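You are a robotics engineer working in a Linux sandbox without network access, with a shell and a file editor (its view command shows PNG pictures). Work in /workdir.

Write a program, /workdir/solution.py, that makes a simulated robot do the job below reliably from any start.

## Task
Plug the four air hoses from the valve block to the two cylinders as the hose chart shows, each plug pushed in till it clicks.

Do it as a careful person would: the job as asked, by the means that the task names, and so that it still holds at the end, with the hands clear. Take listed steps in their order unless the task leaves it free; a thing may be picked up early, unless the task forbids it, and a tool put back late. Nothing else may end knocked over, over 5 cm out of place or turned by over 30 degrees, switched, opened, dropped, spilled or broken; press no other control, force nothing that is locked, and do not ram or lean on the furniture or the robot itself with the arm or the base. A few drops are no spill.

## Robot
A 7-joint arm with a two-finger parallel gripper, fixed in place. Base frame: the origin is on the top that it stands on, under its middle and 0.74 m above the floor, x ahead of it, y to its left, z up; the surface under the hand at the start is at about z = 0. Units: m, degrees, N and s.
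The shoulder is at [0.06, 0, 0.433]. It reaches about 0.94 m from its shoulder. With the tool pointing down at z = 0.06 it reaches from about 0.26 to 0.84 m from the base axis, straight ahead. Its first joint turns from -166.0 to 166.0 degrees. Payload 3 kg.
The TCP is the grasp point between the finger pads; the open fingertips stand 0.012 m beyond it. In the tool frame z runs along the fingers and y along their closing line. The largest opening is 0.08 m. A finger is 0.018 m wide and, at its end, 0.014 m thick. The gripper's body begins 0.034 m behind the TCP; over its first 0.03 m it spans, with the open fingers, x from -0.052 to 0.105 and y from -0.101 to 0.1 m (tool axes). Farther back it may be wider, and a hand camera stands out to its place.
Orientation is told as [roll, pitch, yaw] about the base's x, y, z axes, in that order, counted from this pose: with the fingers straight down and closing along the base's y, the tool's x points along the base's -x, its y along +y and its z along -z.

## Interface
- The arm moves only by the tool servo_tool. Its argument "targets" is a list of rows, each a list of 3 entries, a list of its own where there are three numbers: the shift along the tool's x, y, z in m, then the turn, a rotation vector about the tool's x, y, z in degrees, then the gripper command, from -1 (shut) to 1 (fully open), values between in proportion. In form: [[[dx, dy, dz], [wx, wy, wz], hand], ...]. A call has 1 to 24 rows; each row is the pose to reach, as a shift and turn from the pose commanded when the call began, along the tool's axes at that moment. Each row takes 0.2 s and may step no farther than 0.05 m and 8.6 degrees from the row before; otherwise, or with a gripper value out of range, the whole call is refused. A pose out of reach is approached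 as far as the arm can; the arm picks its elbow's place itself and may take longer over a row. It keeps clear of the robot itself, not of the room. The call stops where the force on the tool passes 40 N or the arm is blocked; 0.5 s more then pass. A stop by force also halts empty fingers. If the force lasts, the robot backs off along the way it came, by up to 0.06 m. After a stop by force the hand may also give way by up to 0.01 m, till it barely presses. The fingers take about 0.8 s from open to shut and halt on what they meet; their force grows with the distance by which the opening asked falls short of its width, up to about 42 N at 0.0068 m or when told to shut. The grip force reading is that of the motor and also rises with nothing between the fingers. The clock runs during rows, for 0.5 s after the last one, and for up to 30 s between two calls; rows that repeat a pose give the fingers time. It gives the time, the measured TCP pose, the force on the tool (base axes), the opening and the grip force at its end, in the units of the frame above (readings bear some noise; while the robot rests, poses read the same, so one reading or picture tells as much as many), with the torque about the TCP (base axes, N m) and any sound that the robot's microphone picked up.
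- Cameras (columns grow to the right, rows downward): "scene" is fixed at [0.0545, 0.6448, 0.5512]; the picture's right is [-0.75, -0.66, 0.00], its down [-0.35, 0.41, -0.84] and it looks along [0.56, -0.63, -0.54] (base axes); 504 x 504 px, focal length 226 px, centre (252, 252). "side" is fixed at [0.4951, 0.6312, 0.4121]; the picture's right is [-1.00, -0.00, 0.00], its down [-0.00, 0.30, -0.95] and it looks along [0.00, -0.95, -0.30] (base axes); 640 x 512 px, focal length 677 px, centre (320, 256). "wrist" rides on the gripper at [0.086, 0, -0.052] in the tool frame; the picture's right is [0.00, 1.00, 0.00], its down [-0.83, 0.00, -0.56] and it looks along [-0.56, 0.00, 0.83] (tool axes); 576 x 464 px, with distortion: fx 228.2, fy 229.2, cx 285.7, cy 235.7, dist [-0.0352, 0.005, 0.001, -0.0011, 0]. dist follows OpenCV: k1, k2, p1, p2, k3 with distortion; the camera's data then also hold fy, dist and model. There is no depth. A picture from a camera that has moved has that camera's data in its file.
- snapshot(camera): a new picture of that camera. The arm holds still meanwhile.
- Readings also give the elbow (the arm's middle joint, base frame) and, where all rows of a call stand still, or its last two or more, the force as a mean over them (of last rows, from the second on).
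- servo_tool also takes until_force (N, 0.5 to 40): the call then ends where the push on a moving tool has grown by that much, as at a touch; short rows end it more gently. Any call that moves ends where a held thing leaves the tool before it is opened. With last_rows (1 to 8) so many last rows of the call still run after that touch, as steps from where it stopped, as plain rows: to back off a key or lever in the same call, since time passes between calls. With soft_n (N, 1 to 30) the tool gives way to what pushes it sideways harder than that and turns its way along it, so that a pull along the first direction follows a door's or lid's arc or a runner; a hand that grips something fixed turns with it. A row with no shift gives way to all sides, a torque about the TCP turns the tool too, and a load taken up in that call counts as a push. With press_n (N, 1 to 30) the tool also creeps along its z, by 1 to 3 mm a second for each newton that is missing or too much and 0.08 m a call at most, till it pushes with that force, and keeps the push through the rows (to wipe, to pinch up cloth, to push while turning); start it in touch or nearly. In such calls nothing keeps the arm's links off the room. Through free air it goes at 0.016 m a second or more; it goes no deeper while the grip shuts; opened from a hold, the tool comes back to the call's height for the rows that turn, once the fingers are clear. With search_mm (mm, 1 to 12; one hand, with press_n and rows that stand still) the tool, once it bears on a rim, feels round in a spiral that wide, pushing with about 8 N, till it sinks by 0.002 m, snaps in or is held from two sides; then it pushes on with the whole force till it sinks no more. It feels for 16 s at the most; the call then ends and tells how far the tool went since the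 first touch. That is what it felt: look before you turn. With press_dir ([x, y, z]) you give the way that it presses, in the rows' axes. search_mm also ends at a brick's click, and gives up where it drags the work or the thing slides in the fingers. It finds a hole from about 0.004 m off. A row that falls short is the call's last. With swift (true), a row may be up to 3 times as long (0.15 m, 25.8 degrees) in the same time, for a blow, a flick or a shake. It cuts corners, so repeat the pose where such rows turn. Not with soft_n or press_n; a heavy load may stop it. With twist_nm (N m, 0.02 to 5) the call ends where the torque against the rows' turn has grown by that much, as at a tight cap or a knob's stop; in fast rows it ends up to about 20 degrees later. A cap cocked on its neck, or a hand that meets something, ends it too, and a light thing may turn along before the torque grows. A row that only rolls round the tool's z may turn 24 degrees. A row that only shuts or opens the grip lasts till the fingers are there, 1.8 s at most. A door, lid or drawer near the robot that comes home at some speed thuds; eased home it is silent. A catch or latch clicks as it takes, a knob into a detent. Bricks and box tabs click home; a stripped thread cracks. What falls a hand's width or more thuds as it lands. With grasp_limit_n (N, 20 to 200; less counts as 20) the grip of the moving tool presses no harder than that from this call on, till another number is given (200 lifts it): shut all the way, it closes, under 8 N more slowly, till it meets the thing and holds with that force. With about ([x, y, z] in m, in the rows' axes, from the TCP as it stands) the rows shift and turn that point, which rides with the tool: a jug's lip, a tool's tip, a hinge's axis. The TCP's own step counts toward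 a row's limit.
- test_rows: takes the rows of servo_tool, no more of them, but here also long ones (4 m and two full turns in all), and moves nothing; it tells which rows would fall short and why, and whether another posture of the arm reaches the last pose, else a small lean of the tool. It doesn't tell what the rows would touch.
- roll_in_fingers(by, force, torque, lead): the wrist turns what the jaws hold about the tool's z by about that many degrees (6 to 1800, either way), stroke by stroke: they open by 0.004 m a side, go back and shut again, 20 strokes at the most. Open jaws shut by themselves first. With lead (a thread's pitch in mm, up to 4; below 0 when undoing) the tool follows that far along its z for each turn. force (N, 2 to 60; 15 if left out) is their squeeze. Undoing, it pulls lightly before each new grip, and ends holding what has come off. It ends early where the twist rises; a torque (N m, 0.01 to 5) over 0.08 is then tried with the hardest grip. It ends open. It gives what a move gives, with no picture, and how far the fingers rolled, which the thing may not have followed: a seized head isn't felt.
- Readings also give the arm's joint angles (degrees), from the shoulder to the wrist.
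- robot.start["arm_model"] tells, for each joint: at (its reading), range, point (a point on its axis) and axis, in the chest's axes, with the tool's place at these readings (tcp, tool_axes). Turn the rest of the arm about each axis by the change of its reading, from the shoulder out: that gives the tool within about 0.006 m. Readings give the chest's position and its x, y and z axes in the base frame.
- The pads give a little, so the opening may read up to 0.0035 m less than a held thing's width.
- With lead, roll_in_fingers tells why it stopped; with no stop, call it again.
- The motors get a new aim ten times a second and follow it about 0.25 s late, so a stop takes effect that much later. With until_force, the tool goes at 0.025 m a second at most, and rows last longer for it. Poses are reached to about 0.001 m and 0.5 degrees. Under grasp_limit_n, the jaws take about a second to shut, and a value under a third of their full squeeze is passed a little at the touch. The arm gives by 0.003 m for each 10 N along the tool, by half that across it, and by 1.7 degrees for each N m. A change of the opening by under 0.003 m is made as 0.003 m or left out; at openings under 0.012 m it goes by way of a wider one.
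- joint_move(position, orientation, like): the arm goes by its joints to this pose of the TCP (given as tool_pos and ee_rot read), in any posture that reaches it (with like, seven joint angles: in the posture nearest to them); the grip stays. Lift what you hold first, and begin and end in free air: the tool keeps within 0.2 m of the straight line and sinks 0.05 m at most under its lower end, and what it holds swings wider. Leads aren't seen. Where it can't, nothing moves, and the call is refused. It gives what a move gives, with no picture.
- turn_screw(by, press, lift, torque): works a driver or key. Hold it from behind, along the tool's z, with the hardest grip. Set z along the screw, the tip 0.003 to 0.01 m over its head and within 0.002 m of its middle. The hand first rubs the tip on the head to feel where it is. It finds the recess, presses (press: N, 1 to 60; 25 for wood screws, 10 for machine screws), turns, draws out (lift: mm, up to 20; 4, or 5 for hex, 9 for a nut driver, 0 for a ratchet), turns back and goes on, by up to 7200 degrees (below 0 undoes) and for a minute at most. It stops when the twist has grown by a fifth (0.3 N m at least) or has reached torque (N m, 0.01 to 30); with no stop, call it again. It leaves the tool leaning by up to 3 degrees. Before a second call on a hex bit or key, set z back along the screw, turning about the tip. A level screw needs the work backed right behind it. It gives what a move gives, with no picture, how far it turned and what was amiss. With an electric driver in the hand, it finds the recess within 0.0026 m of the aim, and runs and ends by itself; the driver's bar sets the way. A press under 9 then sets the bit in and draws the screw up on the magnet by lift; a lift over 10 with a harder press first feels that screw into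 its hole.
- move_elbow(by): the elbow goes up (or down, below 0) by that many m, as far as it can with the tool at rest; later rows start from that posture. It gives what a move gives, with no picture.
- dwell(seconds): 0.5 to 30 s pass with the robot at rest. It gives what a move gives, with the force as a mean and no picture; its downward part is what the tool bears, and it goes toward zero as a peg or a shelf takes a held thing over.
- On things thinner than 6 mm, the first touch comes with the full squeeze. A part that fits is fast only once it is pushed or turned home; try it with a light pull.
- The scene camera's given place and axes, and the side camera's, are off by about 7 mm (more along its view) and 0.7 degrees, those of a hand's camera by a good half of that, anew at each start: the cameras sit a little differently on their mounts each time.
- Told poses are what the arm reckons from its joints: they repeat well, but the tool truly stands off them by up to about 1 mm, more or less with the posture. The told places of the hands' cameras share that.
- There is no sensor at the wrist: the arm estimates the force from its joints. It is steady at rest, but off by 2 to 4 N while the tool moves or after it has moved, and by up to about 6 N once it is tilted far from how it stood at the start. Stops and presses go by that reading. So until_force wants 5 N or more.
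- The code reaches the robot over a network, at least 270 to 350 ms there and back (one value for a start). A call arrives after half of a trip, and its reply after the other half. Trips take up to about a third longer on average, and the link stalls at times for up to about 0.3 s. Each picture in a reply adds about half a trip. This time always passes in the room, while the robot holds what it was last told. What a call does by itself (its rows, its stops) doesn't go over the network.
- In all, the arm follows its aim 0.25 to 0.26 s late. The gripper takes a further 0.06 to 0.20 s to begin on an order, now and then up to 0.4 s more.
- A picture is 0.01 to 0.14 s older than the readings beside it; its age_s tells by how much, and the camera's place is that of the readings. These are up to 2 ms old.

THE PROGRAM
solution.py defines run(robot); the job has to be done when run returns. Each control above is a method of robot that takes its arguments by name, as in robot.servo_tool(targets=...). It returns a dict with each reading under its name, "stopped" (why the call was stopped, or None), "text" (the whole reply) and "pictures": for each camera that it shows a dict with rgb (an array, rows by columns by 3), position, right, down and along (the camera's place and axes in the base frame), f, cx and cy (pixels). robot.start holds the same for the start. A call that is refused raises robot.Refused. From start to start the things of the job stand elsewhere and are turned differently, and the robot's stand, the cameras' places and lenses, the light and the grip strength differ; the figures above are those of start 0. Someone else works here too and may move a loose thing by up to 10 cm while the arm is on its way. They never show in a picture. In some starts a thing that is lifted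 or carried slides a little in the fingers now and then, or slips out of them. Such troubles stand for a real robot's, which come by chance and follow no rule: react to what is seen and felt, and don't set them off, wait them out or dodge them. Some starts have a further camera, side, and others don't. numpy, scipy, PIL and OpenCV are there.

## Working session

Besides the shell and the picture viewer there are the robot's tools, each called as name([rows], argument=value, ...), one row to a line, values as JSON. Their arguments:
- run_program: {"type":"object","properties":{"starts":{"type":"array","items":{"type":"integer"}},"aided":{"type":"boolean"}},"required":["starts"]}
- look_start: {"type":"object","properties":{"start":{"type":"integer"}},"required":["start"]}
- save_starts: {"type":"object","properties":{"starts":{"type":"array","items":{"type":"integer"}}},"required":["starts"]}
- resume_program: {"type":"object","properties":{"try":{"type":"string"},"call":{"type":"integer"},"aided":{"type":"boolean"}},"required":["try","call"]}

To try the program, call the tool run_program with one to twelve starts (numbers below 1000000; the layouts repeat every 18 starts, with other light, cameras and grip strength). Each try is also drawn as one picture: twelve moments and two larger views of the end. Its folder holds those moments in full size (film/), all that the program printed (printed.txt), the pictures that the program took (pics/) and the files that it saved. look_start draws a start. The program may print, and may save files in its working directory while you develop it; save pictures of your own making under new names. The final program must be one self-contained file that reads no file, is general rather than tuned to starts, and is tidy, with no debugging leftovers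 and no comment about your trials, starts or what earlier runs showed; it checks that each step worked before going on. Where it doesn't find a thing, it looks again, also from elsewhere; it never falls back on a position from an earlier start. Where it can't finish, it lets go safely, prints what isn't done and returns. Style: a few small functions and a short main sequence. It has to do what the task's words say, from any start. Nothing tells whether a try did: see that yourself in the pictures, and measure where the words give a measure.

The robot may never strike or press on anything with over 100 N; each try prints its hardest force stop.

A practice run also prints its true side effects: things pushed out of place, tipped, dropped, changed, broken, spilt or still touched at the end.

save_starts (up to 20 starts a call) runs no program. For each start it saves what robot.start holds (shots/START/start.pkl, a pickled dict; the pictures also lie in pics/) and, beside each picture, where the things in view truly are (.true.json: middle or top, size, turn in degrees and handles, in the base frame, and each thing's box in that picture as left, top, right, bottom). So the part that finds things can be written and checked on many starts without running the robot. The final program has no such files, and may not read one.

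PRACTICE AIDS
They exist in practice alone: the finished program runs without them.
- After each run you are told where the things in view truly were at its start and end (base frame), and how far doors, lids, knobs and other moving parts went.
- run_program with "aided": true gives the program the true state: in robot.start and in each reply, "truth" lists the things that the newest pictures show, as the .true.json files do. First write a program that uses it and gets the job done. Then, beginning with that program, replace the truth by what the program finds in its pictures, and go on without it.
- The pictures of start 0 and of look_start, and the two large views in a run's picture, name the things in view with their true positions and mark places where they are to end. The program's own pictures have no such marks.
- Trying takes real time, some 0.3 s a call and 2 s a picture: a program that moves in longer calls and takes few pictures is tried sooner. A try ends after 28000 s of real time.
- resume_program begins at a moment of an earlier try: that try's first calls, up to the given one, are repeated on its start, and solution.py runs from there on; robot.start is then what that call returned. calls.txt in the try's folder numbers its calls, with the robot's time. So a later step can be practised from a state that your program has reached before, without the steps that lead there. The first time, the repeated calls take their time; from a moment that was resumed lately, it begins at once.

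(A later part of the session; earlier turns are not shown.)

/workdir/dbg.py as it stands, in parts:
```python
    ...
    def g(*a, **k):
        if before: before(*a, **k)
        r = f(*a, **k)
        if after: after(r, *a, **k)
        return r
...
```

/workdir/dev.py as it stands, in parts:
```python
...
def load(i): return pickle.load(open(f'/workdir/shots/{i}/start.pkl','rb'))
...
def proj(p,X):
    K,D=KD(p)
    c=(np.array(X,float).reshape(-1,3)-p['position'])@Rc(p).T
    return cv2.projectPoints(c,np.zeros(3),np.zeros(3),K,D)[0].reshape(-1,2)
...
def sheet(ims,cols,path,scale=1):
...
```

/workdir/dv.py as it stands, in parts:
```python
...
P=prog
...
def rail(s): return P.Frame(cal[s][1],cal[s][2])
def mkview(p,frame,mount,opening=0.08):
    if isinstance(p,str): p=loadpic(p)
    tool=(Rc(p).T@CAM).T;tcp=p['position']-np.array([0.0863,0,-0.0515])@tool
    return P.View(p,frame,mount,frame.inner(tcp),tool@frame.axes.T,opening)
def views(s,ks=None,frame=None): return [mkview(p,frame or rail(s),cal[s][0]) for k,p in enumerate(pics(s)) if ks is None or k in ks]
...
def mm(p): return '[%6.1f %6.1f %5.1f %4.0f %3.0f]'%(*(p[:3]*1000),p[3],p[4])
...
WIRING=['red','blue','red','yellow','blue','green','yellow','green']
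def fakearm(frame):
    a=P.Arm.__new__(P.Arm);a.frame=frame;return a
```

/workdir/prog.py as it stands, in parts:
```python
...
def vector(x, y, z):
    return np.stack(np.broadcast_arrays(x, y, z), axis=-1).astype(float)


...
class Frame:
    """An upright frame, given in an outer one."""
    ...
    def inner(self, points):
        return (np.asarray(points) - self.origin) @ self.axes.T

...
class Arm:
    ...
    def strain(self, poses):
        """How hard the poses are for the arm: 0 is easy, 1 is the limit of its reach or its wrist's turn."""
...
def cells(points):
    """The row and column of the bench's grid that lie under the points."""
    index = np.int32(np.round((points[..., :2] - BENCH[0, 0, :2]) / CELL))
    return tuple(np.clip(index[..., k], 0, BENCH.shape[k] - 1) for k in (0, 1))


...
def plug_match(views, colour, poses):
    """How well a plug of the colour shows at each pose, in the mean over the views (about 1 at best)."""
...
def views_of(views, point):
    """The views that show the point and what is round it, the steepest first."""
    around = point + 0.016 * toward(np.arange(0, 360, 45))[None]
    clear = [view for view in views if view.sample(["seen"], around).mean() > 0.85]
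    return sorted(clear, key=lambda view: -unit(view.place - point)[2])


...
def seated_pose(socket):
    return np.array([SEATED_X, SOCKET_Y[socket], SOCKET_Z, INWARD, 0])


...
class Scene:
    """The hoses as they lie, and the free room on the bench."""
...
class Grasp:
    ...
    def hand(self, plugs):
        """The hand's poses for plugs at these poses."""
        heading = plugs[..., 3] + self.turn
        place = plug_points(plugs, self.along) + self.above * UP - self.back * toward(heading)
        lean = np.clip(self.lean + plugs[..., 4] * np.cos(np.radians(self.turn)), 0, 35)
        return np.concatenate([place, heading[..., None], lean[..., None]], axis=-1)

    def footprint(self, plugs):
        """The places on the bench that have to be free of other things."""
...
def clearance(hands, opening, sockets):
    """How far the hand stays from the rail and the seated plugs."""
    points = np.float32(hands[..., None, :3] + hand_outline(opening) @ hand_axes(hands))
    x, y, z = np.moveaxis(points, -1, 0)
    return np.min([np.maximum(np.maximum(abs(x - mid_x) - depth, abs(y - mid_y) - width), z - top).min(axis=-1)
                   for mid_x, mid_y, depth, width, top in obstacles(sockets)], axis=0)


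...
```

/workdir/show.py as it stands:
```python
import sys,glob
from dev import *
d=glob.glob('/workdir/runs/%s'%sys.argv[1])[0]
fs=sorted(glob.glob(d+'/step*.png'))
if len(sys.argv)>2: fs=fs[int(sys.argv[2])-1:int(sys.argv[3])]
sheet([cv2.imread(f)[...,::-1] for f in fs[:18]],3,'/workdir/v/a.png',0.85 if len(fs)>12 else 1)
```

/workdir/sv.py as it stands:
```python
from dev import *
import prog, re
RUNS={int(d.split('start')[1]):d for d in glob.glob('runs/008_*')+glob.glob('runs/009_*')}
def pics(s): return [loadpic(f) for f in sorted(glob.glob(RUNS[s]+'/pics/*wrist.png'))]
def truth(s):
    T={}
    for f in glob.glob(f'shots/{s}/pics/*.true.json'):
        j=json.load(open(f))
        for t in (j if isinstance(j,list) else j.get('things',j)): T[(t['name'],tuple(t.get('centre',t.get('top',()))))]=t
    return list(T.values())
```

```bash
cd /workdir && head -20 runs/011_start11/printed.txt && python3 show.py '011_*' 1 12 && sed -n 1,75p runs/011_start11/log.txt | cut -c1-220
```

```text
1 t37 call 24 rS rm yS ym bR bR gS gm | b1 sides 0 [ 256.9 -111.9   7.6  275   0] -> IN
    STOP [ 257.3 -111.4  78.0  274  15] [ 257. -111.   77.] stopped in row 4: the held thing left the tool; the commanded pose is now the measured one
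    carry failed w 0.0
2 t66 call 41 rS rm yS ym bR bR gS gm | b1 sides 0 [ 256.3 -114.1   7.5  273   0] -> IN
3 t106 call 64 rS rm yS ym bH bm gS gm | b4 ends 90 [ 229.9  198.0   8.0   81   0] -> [ 255.0  175.0   8.0   90   0]
4 t135 call 84 rS rR yS ym bH bR gS gm | b4 sides 0 [ 253.4  173.6   8.0   82   0] -> IN
5 t175 call 107 rS rR yS ym bH bH gS gm | y6 ends 90 [  16.1  242.5   8.0   91   0] -> [ 195.0  300.0   8.0   75   0]
6 t206 call 127 rS rR yS yR bH bH gS gm | y6 sides 0 [ 195.0  298.0   8.0   74   0] -> [ 165.0  300.0   8.0   75   0]
7 t240 call 147 rS rR yS yR bH bH gS gm | y6 sides 0 [ 165.1  298.4   8.0   75   0] -> [ 195.0  300.0   8.0   75   0]
8 t273 call 167 rS rR yS yR bH bH gS gm | y6 sides 0 [ 195.1  298.3   8.0   74   0] -> [ 165.0  300.0   8.0   75   0]
9 t307 call 187 rS rR yS yR bH bH gS gm | y6 sides 0 [ 165.1  297.7   8.0   74   0] -> [ 195.0  300.0   8.0   75   0]
10 t340 call 207 rS rR yS yR bH bH gS gm | y6 sides 0 [ 195.7  299.2   8.0   72   0] -> [ 165.0  300.0   8.0   75   0]
11 t374 call 227 rS rR yS yR bH bH gS gm | y6 sides 0 [ 165.1  298.4   8.0   74   0] -> [ 195.0  300.0   8.0   75   0]
12 t407 call 247 rS rR yS yR bH bH gS gm | y6 sides 0 [ 195.0  297.5   8.0   74   0] -> [ 165.0  300.0   8.0   75   0]
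13 t441 call 267 rS rR yS yR bH bH gS gm | y6 sides 0 [ 165.2  299.4   8.0   74   0] -> [ 195.0  300.0   8.0   75   0]
14 t474 call 287 rS rR yS yR bH bH gS gm | y6 sides 0 [ 195.1  298.3   8.0   73   0] -> [ 165.0  300.0   8.0   75   0]
15 t508 call 307 rS rR yS yR bH bH gS gm | y6 sides 0 [ 165.5  299.0   8.0   75   0] -> [ 195.0  300.0   8.0   75   0]
16 t541 call 327 rS rR yS yR bH bH gS gm | y6 sides 0 [ 195.3  297.8   8.0   74   0] -> [ 165.0  300.0   8.0   75   0]
17 t576 call 347 rS rR yS yR bH bH gS gm | y6 sides 0 [ 166.2  298.3   8.0   74   0] -> [ 195.0  300.0   8.0   75   0]
18 t610 call 367 rS rR yS yR bH bH gS gm | y6 sides 0 [ 194.8  298.7   8.0   72   0] -> [ 165.0  300.0   8.0   75   0]
  t2 [ 450.0    0.0 460.0  180  25] e [-0.1  0.   0.3] F [0. 0. 0.] w80.0 q [0, -12, 0, 126, 0, 92, 0] s0.0   
  pic 1 call 2
  t5 [ 200.0    0.0 330.0  180  30] e [-0.6 -0.3  0.6] F [-0.  2.  0.] w80.0 q [-8, 26, -5, 97, -24, 75, -48] s0.0   
  pic 2 call 4
  t8 [ 117.8  -83.6 120.0  180  62] e [-0.2 -0.5 -0.4] F [-2.  3.  2.] w80.0 q [-6, 70, -14, 63, -37, 86, -44] s0.5   
  pic 3 call 6
  t10 [ 140.0    0.0 120.0  180  62] e [-0.3 -0.2  0.4] F [-0.  2.  2.] w80.0 q [0, 58, -13, 84, -37, 82, -35] s0.0   
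  pic 4 call 8
  t12 [ 140.0  150.0 120.0  180  62] e [-0.5 -0.6 -0.1] F [-1.  2.  1.] w80.0 q [7, 44, -9, 113, -36, 76, -21] s0.0   
  pic 5 call 10
  t16 [ 170.0  100.0 200.0  120  30] e [-0.4 -0.1  0.5] F [-1.  1. -1.] w80.0 q [-8, 30, -9, 111, 4, 70, -4] s0.0   
  pic 6 call 12
  t19 [ 170.0    0.0 200.0  180  30] e [-0.4 -0.3  0.3] F [-1.  1.  1.] w80.0 q [-8, 35, -8, 104, -25, 59, -44] s0.0   
  pic 7 call 14
  t23 [ 170.0 -100.0 200.0  240  30] e [-0.2 -0.8  0.7] F [-0.  2.  1.] w80.0 q [-18, 38, -6, 104, -47, 27, -87] s0.0   
  pic 8 call 16
## mount [ 1.6 -1.1 -2.3  6.   2.3  0.4]
## sockets (array([-0.0093125, -0.0075   , -0.046875 ]), np.float64(0.48925392976140275))
  t28 [ 200.0    0.0 300.0  180  72] e [ 0.1  0.3 -0.2] F [-1.  3.  2.] w80.0 q [9, 52, -19, 74, -39, 104, -47] s0.0   
  pic 9 call 18
  t32 [ 190.0  200.0 250.0  180  18] e [ 0.2  0.1 -0.2] F [-0.  1.  0.] w80.0 q [4, 5, -11, 142, -18, 47, -37] s0.0   
  pic 10 call 20
  t34 [ 240.0   30.0 250.0  180  18] e [ 0.2  0.2 -0.9] F [-0.  3.  1.] w80.0 q [-2, 28, -11, 106, -12, 56, -49] s0.0   
  pic 11 call 22
  t37 [ 190.0 -140.0 250.0  180  18] e [-0.5 -0.1  0.1] F [-1.  1.  0.] w80.0 q [-14, 52, -12, 67, -8, 69, -64] s0.4   
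  pic 12 call 24
## 1 t37 call 24 rS rm yS ym bR bR gS gm | b1 sides 0 [ 256.9 -111.9   7.6  275   0] -> IN
  t43 [ 285.0  -35.0 114.8  275  15] e [-0.4 -0.3 -0.1] F [ 1. -1.  2.] w80.0 q [-22, 48, 6, 101, -32, 20, -129] s0.0   
  pic 13 call 26
  t45 [ 215.3  -41.4 114.8  275  15] e [-0.6  0.3 -0.1] F [1. 0. 1.] w80.0 q [-29, 45, 6, 108, -34, 15, -133] s0.0   
  pic 14 call 28
## close [ 257.4 -113.4   8.0  274   0] err al 0.5 ac -1.7 z 0.0 h -3 p 0
  t47 [ 257.3 -111.4  95.2  274  15] e [0.2 0.4 0. ] F [-0. -0.  0.] w26.5 q [-27, 58, 8, 85, -28, 26, -138] s0.0   
  t48 [ 257.3 -111.4  35.2  274  15] e [-0.3 -0.7  0.2] F [1. 0. 1.] w26.5 q [-26, 66, 7, 79, -29, 23, -137] s0.0   
  t50 [ 257.3 -111.4  15.2  274  15] e [ 0.4 -0.1  0. ] F [-0.  2.  2.] w26.5 q [-26, 69, 6, 76, -29, 22, -137] s0.0 {'until_force': 10}  
  t52 [ 257.3 -111.4  15.2  274  15] e [0.3 0.  0. ] F [-0.  2.  2.] w17.0 q [-26, 69, 6, 76, -29, 22, -137] s0.0 {'grasp_limit_n': 200}  
  t54 [ 257.3 -111.4  78.0  274  15] e [-0.1  0.  -1.1] F [-0.  1.  1.] w0.0 q [-27, 60, 8, 84, -29, 25, -137] s0.0  stopped in row 4: the held thing left the tool; the commanded pose is now the measured one 
##     STOP [ 257.3 -111.4  78.0  274  15] [ 257. -111.   77.] stopped in row 4: the held thing left the tool; the commanded pose is now the measured one
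##     carry failed w 0.0
  t55 [ 257.2 -111.4  76.9  274  15] e [ 0.1 -0.3  0.2] F [-0.  0.  1.] w26.0 q [-27, 60, 8, 84, -29, 25, -137] s0.0   
  t57 [ 257.2 -111.4 136.9  274  15] e [-0.3  0.7 -0.4] F [1. 0. 1.] w26.0 q [-29, 52, 10, 88, -28, 28, -138] s0.0   
  t60 [ 190.0 -140.0 250.0  180  18] e [0.1 0.2 0.1] F [-0.  1.  0.] w80.0 q [-16, 52, -9, 66, -10, 70, -63] s0.4   
  pic 15 call 37
  t63 [ 240.0   30.0 250.0  180  18] e [0.1 0.6 0.1] F [0. 0. 1.] w80.0 q [-5, 28, -8, 106, -14, 56, -48] s0.0   
  pic 16 call 39
  t66 [ 190.0  200.0 250.0  180  18] e [-0.3 -0.   0.2] F [-0.  0.  0.] w80.0 q [0, 4, -6, 142, -18, 47, -37] s0.0   
  pic 17 call 41
## 2 t66 call 41 rS rm yS ym bR bR gS gm | b1 sides 0 [ 256.3 -114.1   7.5  273   0] -> IN
  t72 [ 286.8  -38.2 114.7  273  15] e [-0.4  0.  -0.4] F [1. 0. 3.] w80.0 q [-24, 48, 8, 100, -35, 21, -126] s0.0   
  pic 18 call 43
  t74 [ 217.0  -42.3 114.7  273  15] e [-0.8  0.1  0.4] F [0. 0. 2.] w80.0 q [-29, 45, 7, 108, -35, 16, -131] s0.0   
  pic 19 call 45
## close [ 256.7 -115.4   8.0  274   0] err al -0.2 ac -1.6 z 0.0 h 2 p 0
  t76 [ 256.6 -113.4  95.2  274  15] e [-1.   0.  -0.4] F [ 0. -0.  1.] w26.0 q [-29, 58, 10, 85, -31, 26, -136] s0.0   
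  t77 [ 256.6 -113.4  35.2  274  15] e [-0.2  0.2 -0.1] F [ 0. -0. -0.] w26.0 q [-28, 67, 9, 78, -32, 24, -136] s0.0   
  t79 [ 256.6 -113.4  15.2  274  15] e [-0.3 -0.1  0.4] F [1. 1. 1.] w26.0 q [-28, 70, 9, 76, -32, 23, -136] s0.0 {'until_force': 10}  
  t80 [ 256.6 -113.4  15.2  274  15] e [-0.3 -0.1  0.6] F [1. 0. 1.] w17.0 q [-28, 70, 9, 76, -32, 23, -136] s0.0 {'grasp_limit_n': 200}  
  t82 [ 256.6 -113.4  78.0  274  15] e [-0.7 -0.1 -0.2] F [ 0. -0. -1.] w17.0 q [-29, 61, 10, 83, -32, 26, -137] s0.0   
  t87 [  80.0 -132.0  78.0  180  15] e [ 0.5 -0.8  0.7] F [1. 1. 1.] w17.0 q [-23, 60, -10, 79, -8, 46, -68] s0.0   
  t88 [  56.5 -132.0  47.8  180  15] e [ 0.5 -0.2  0.4] F [-0.  1.  1.] w17.0 q [-25, 63, -10, 79, -8, 43, -70] s0.0   
  pic 20 call 53
  t90 [  44.5 -132.0  47.8  180  15] e [ 0.6 -0.9  0.1] F [0. 2. 0.] w17.0 q [-26, 63, -10, 79, -8, 42, -70] s0.0   
  t91 [  36.5 -132.0  47.8  180  15] e [-0.4  0.   0.6] F [0. 1. 0.] w17.0 q [-26, 63, -11, 80, -8, 42, -70] s0.0   
  t95 [  36.5 -132.0  47.8  180  15] e [-18.5   0.1   0.2] F [ 2.  2. -0.] w16.8 q [-30, 61, -9, 82, -6, 39, -74] s0.0 {'press_n': 30, 'search_mm': 8} stopped in row 3: it sank and bears again, or is held from two sides;
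  t96 [  18.0 -131.9  48.0  180  12] e [-0.1  0.1 -0.1] F [ 1.  2. -0.] w25.8 q [-30, 61, -9, 82, -6, 39, -74] s0.0   
  t98 [  18.0 -131.9 108.0  180  12] e [0.1 0.6 0. ] F [ 0.  1. -0.] w25.8 q [-30, 53, -9, 87, -7, 42, -74] s0.0   
  t100 [ 190.0 -140.0 250.0  180  18] e [ 0.9  0.4 -0.8] F [0. 0. 1.] w80.0 q [-16, 52, -9, 66, -10, 70, -63] s0.4   
  pic 21 call 60
  t103 [ 240.0   30.0 250.0  180  18] e [ 0.6  0.7 -0.7] F [-0.  1.  1.] w80.0 q [-4, 28, -8, 106, -14, 57, -48] s0.0   
  pic 22 call 62
  t106 [ 190.0  200.0 250.0  180  18] e [ 0.4  0.1 -0.9] F [-1.  1.  0.] w80.0 q [0, 5, -7, 141, -19, 47, -37] s0.0   
  pic 23 call 64
## 3 t106 call 64 rS rm yS ym bH bm gS gm | b4 ends 90 [ 229.9  198.0   8.0   81   0] -> [ 255.0  175.0   8.0   90   0]
  t110 [ 257.4  197.4 122.3  171  30] e [-0.   0.4 -1.5] F [-1.  1.  2.] w80.0 q [6, 34, -5, 120, -18, 53, -20] s0.0   
  pic 24 call 66
```

View /workdir/v/a.png

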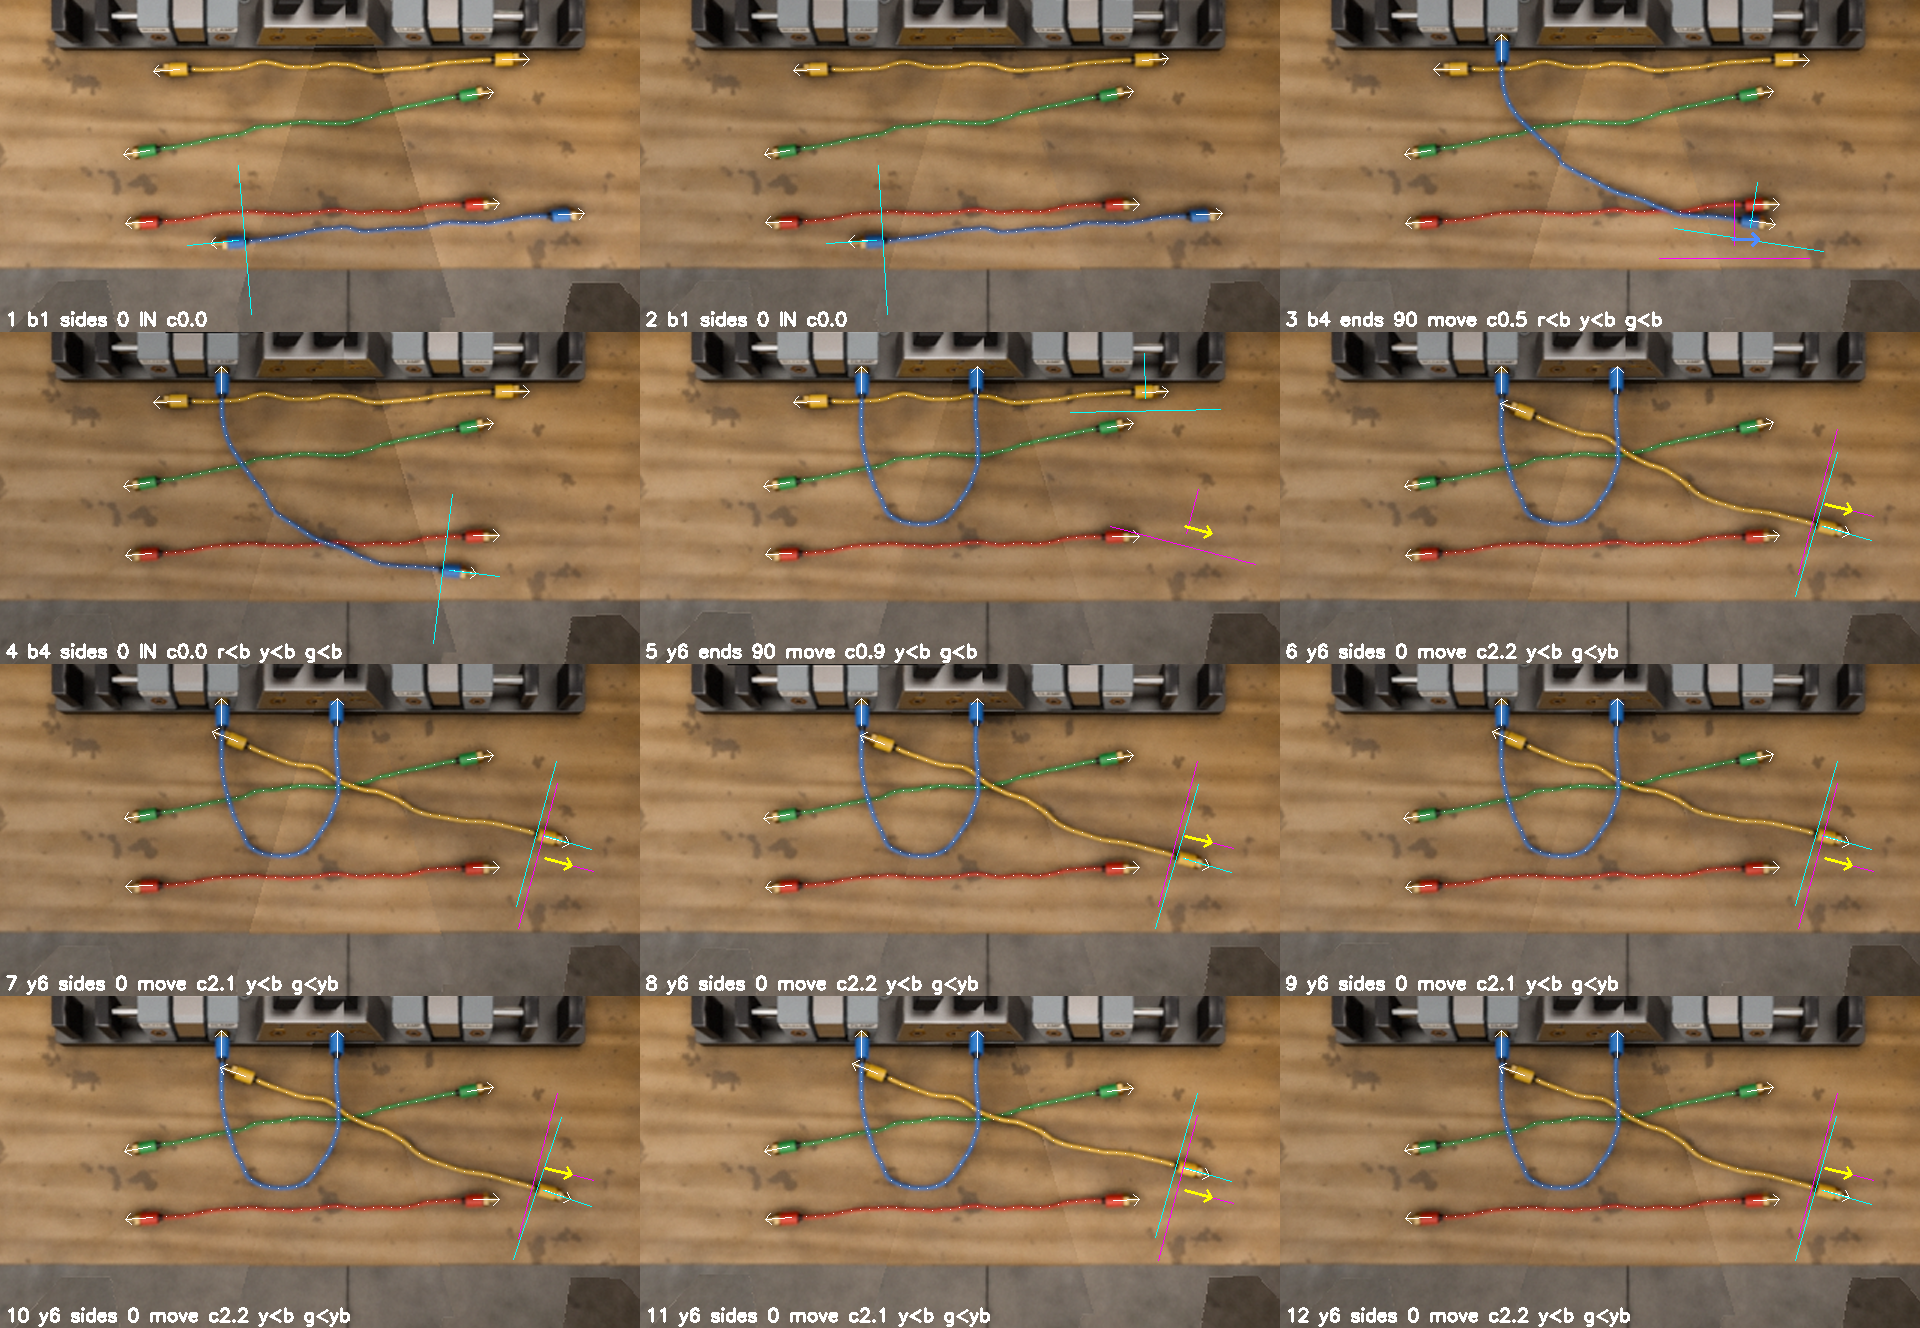

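```bash
cd /workdir && cat > t12.py <<'EOF'
from dv import *
ims=[]
for s in sorted(RUNS):
    R=rail(s);print(s,np.round(R.inner(np.zeros(3))*1000)[:2],round(R.facing,1),end=' | ')
for s in (1,4,6,7,12,13,16,17):
    st=load(s);ims.append(cv2.resize(st['pictures']['scene']['rgb'],(480,480)))
sheet(ims,4,'v/a.png')
EOF
python3 t12.py
```

```text
1 [-52. 550.] 44.9 | 2 [-51. 550.] 44.9 | 3 [-53. 499.] 44.8 | 4 [ -1. 500.] 44.9 | 5 [ -1. 500.] 44.9 | 6 [ -1. 500.] 45.0 | 7 [-50. 501.] 45.0 | 8 [-51. 551.] 45.1 | 9 [-50. 551.] 45.0 | 10 [-100.  500.] 45.1 | 11 [-100.  600.] 45.0 | 12 [-50. 500.] 45.1 | 13 [-51. 500.] 90.1 | 14 [-151.  500.] 44.9 | 15 [-49. 550.] 45.1 | 16 [ -1. 500.] 90.0 | 17 [ -0. 550.] 45.0 | 19 [-50. 551.] 45.1 | 
```

View /workdir/v/a.png

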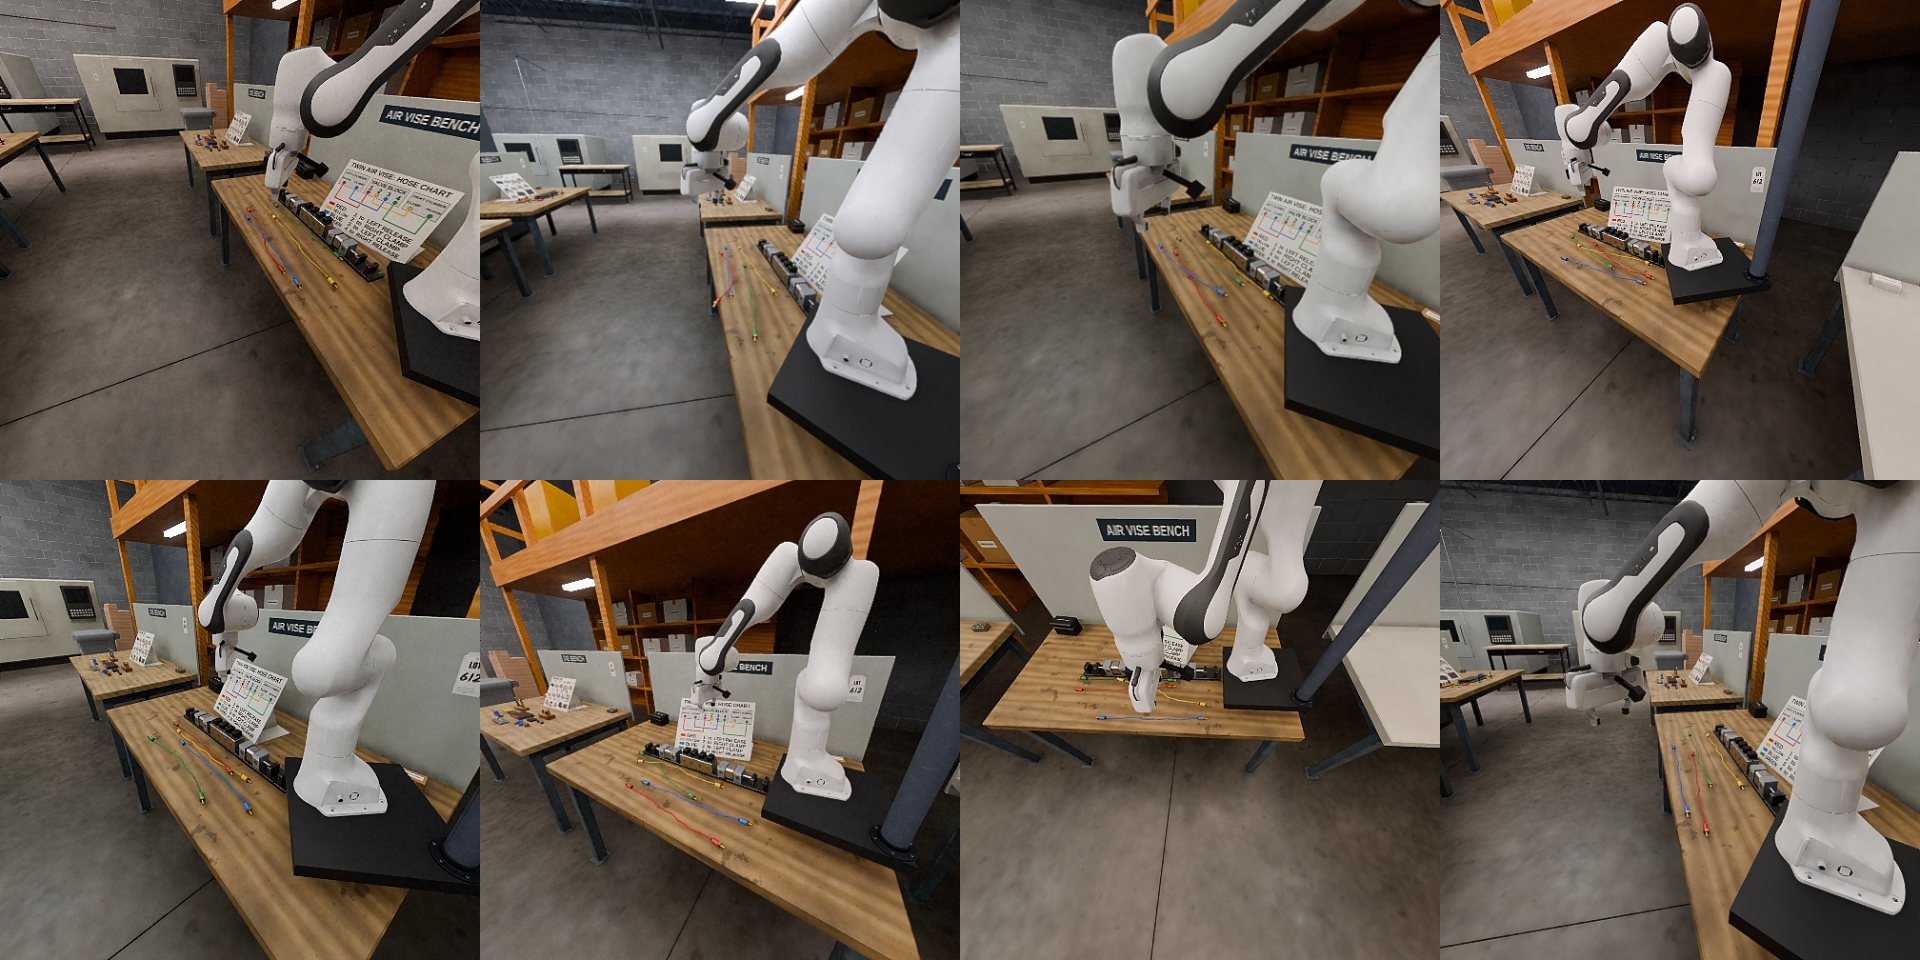

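```bash
cd /workdir && cat > t12.py <<'EOF'
from dv import *
ims=[]
for s in (4,6,7,13,16,17):
    p=load(s)['pictures']['scene']
    for k in ('position','right','down','along'): p[k]=np.array(p[k])
    xs=np.arange(0.35,-0.5,-0.002);ys=np.arange(0.5,-0.4,-0.002)
    X=P.vector(xs[:,None],ys,0.1);uv=proj(p,X.reshape(-1,3)).reshape(len(xs),len(ys),2).astype(np.float32)
    im=cv2.remap(p['rgb'],uv,None,cv2.INTER_LINEAR);im=np.uint8(255*(im/255.)**0.6)
    for k in range(25,425,50): im[k,::4]=(255,0,0)
    for k in range(0,450,50): im[::4,k]=(255,0,0)
    cv2.circle(im,(250,175),3,(0,255,0),-1);ims.append(im)
sheet(ims,3,'v/a.png')
EOF
python3 t12.py
```

```text
(no output)
```

View /workdir/v/a.png

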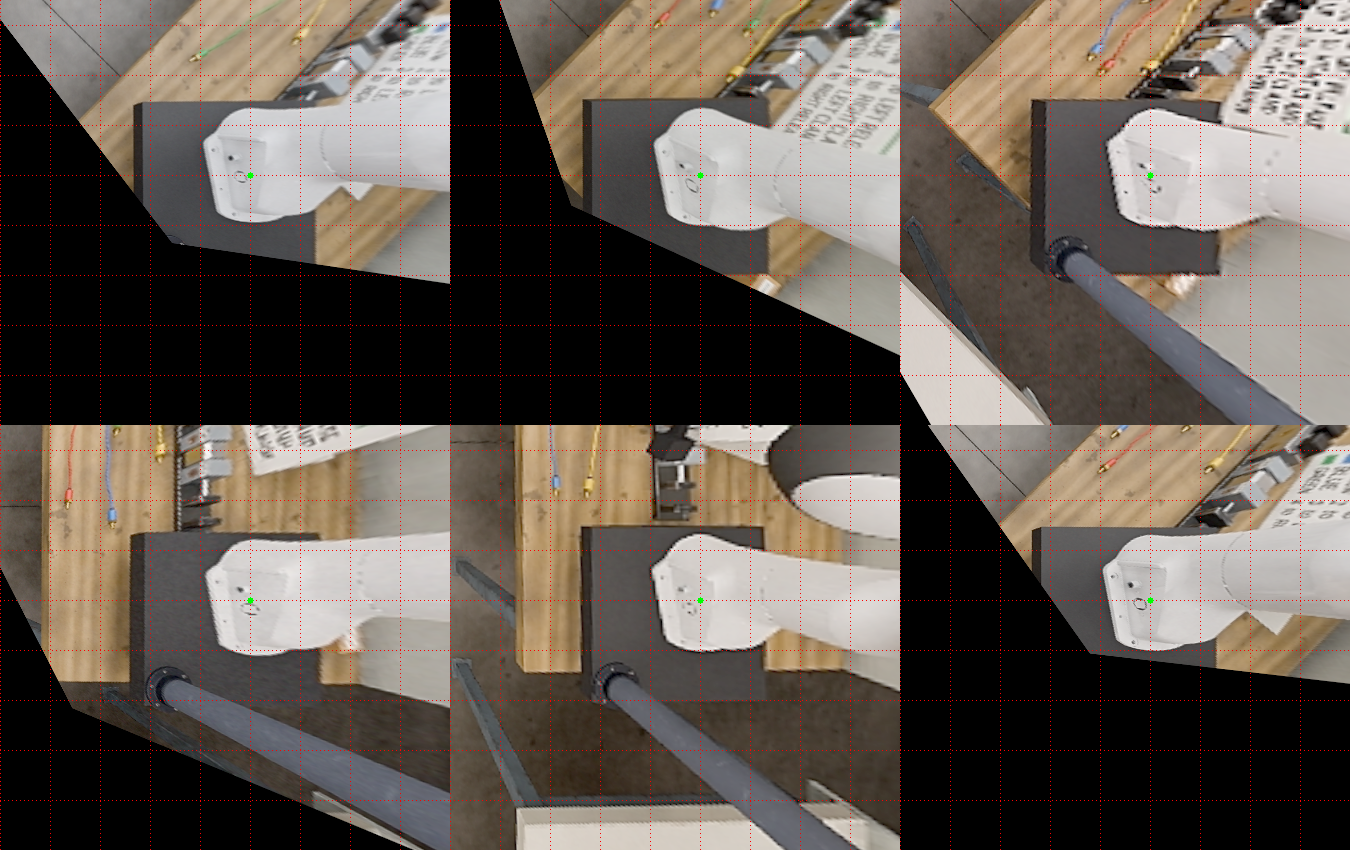

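```bash
cd /workdir && ls runs/011_start11/pics | head -8 && cat >> dv.py <<'EOF'
def rundir(r): return glob.glob('/workdir/runs/%s'%r)[0]
def runpic(r,k): return glob.glob(rundir(r)+'/pics/%03d_wrist.png'%k)[0]
def loadstep(r,n):
    d=pickle.load(open(rundir(r)+'/step%02d.pkl'%n,'rb'));f=P.Frame(*d['frame'])
    return [mkview(runpic(r,k),f,d['mount']) for k in d['pics']],fakearm(f),d
EOF
cat > t13.py <<'EOF'
from dv import *
for n in (1,3,5,6,8):
    V,arm,d=loadstep('011_*',n);o=[]
    for k in range(8):
        pose=P.seated_pose(k);vs=P.views_of(V,pose[:3])
        xs=np.arange(-0.004,0.0121,0.002);m=P.plug_match(vs,WIRING[k],pose+xs[:,None]*[1,0,0,0,0])
        o.append('%d:%s'%(k,np.round(m,2) if k in d['clicked'] else round(m.max(),2)))
    print(n,*o)
import collections
for s,c,i in ((1,'green',1),(6,'yellow',1),(2,'yellow',0),(7,'green',0),(8,'red',0),(4,'blue',1),(16,'green',1)):
    V=views(s,(2,8,9));sc=P.Scene(V,WIRING,set());p=sc.hoses[c].ends[i];arm=fakearm(rail(s))
    print(s,c,mm(p.pose),[(g.kind[0],g.turn,round(float(arm.strain(g.hand(p.pose))),1),round(float(P.clearance(g.hand(p.pose),g.opening,[]))*1e3),round(float(sc.room[c][P.cells(g.footprint(p.pose))].min())*1e3)) for g in P.PLUG_GRASPS if abs(g.turn)<200])
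EOF
python3 t13.py
```

```text
000_scene.json
000_scene.png
000_side.json
000_side.png
000_wrist.json
000_wrist.png
002_wrist.json
002_wrist.pngTraceback (most recent call last):
  File "/workdir/t13.py", line 3, in <module>
    V,arm,d=loadstep('011_*',n);o=[]
            ~~~~~~~~^^^^^^^^^^^
  File "/workdir/dv.py", line 53, in loadstep
    return [mkview(runpic(r,k),f,d['mount']) for k in d['pics']],fakearm(f),d
                   ~~~~~~^^^^^
  File "/workdir/dv.py", line 50, in runpic
    def runpic(r,k): return glob.glob(rundir(r)+'/pics/%03d_wrist.png'%k)[0]
                            ~~~~~~~~~~~~~~~~~~~~~~~~~~~~~~~~~~~~~~~~~~~~~^^^
IndexError: list index out of range
```

```bash
cd /workdir && ls runs/011_start11/pics | grep wrist.png | head -20 | tr '\n' ' '; sed -i "s|def runpic(r,k): return .*|def runpic(r,k): return sorted(glob.glob(rundir(r)+'/pics/*_wrist.png'))[k]|" dv.py && python3 t13.py; du -sh runs/011_start11; df -h /workdir | tail -1
```

```text
000_wrist.png 002_wrist.png 005_wrist.png 007_wrist.png 010_wrist.png 012_wrist.png 015_wrist.png 017_wrist.png 020_wrist.png 023_wrist.png 025_wrist.png 028_wrist.png 030_wrist.png 033_wrist.png 035_wrist.png 047_wrist.png 049_wrist.png 052_wrist.png 055_wrist.png 057_wrist.png 1 0:-0.0 1:0.0 2:-0.0 3:0.04 4:-0.0 5:-0.01 6:-0.02 7:0.01
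3 0:-0.0 1:[0.66 0.77 1.07 1.2  1.07 0.73 0.49 0.56 0.51] 2:-0.0 3:0.04 4:-0.0 5:-0.01 6:-0.02 7:0.0
5 0:-0.0 1:[0.62 0.75 0.97 1.2  1.1  0.8  0.53 0.56 0.55] 2:-0.0 3:0.05 4:[0.61 0.71 0.96 1.15 1.08 0.69 0.54 0.49 0.52] 5:-0.02 6:-0.02 7:0.01
6 0:0.0 1:[0.65 0.75 1.01 1.19 1.08 0.74 0.52 0.56 0.52] 2:-0.0 3:-0.0 4:[0.64 0.73 1.03 1.16 1.03 0.66 0.52 0.5  0.5 ] 5:-0.02 6:-0.01 7:0.0
8 0:0.0 1:[0.66 0.75 0.98 1.2  1.13 0.8  0.54 0.56 0.52] 2:-0.0 3:-0.0 4:[0.66 0.73 1.04 1.18 1.02 0.64 0.47 0.55 0.49] 5:-0.01 6:-0.0 7:0.0
1 green [  10.3  200.1   8.0   95   0] [('s', 0, 0.0, -29, 0), ('s', 180, 0.0, -31, 0), ('s', -180, 12.3, -31, 0), ('e', 90, 0.0, 0, 4), ('e', -90, 0.0, -24, 4)]
6 yellow [  10.9  230.4   8.0   92   0] [('s', 0, 0.1, -29, 64), ('s', 180, 0.0, -30, 64), ('s', -180, 12.0, -30, 64), ('e', 90, 0.1, 1, 59), ('e', -90, 0.0, -24, 59)]
2 yellow [ 107.5 -293.2  10.1  274  -0] [('s', 0, 1.0, 3, 64), ('s', 180, 8.0, 6, 64), ('s', -180, 2.8, 6, 64), ('e', 90, 4.8, 29, 84), ('e', -90, 2.2, 51, 84)]
7 green [  70.8 -288.3   8.0  260   0] [('s', 0, 0.0, -23, 88), ('s', 180, 7.5, -23, 88), ('s', -180, 1.6, -23, 88), ('e', 90, 4.9, -7, 68), ('e', -90, 1.5, 28, 68)]
8 red [ 186.0 -279.7   8.0  277   0] [('s', 0, 1.1, 78, 36), ('s', 180, 7.9, 81, 36), ('s', -180, 2.8, 81, 36), ('e', 90, 4.7, 107, 48), ('e', -90, 2.4, 127, 48)]
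4 blue [ 246.3  102.5   8.0   81   0] [('s', 0, 0.0, 137, 0), ('s', 180, 0.0, 142, 0), ('s', -180, 11.1, 142, 0), ('e', 90, 0.0, 187, 0), ('e', -90, 0.0, 165, 0)]
16 green [  12.9   95.0   8.1   91   0] [('s', 0, 0.0, -27, 10), ('s', 180, 8.2, -27, 10), ('s', -180, 0.0, -27, 10), ('e', 90, 0.0, 4, 36), ('e', -90, 0.0, -24, 36)]
86M	runs/011_start11
/dev/vda        252G  1.9G   80G   3% /
```

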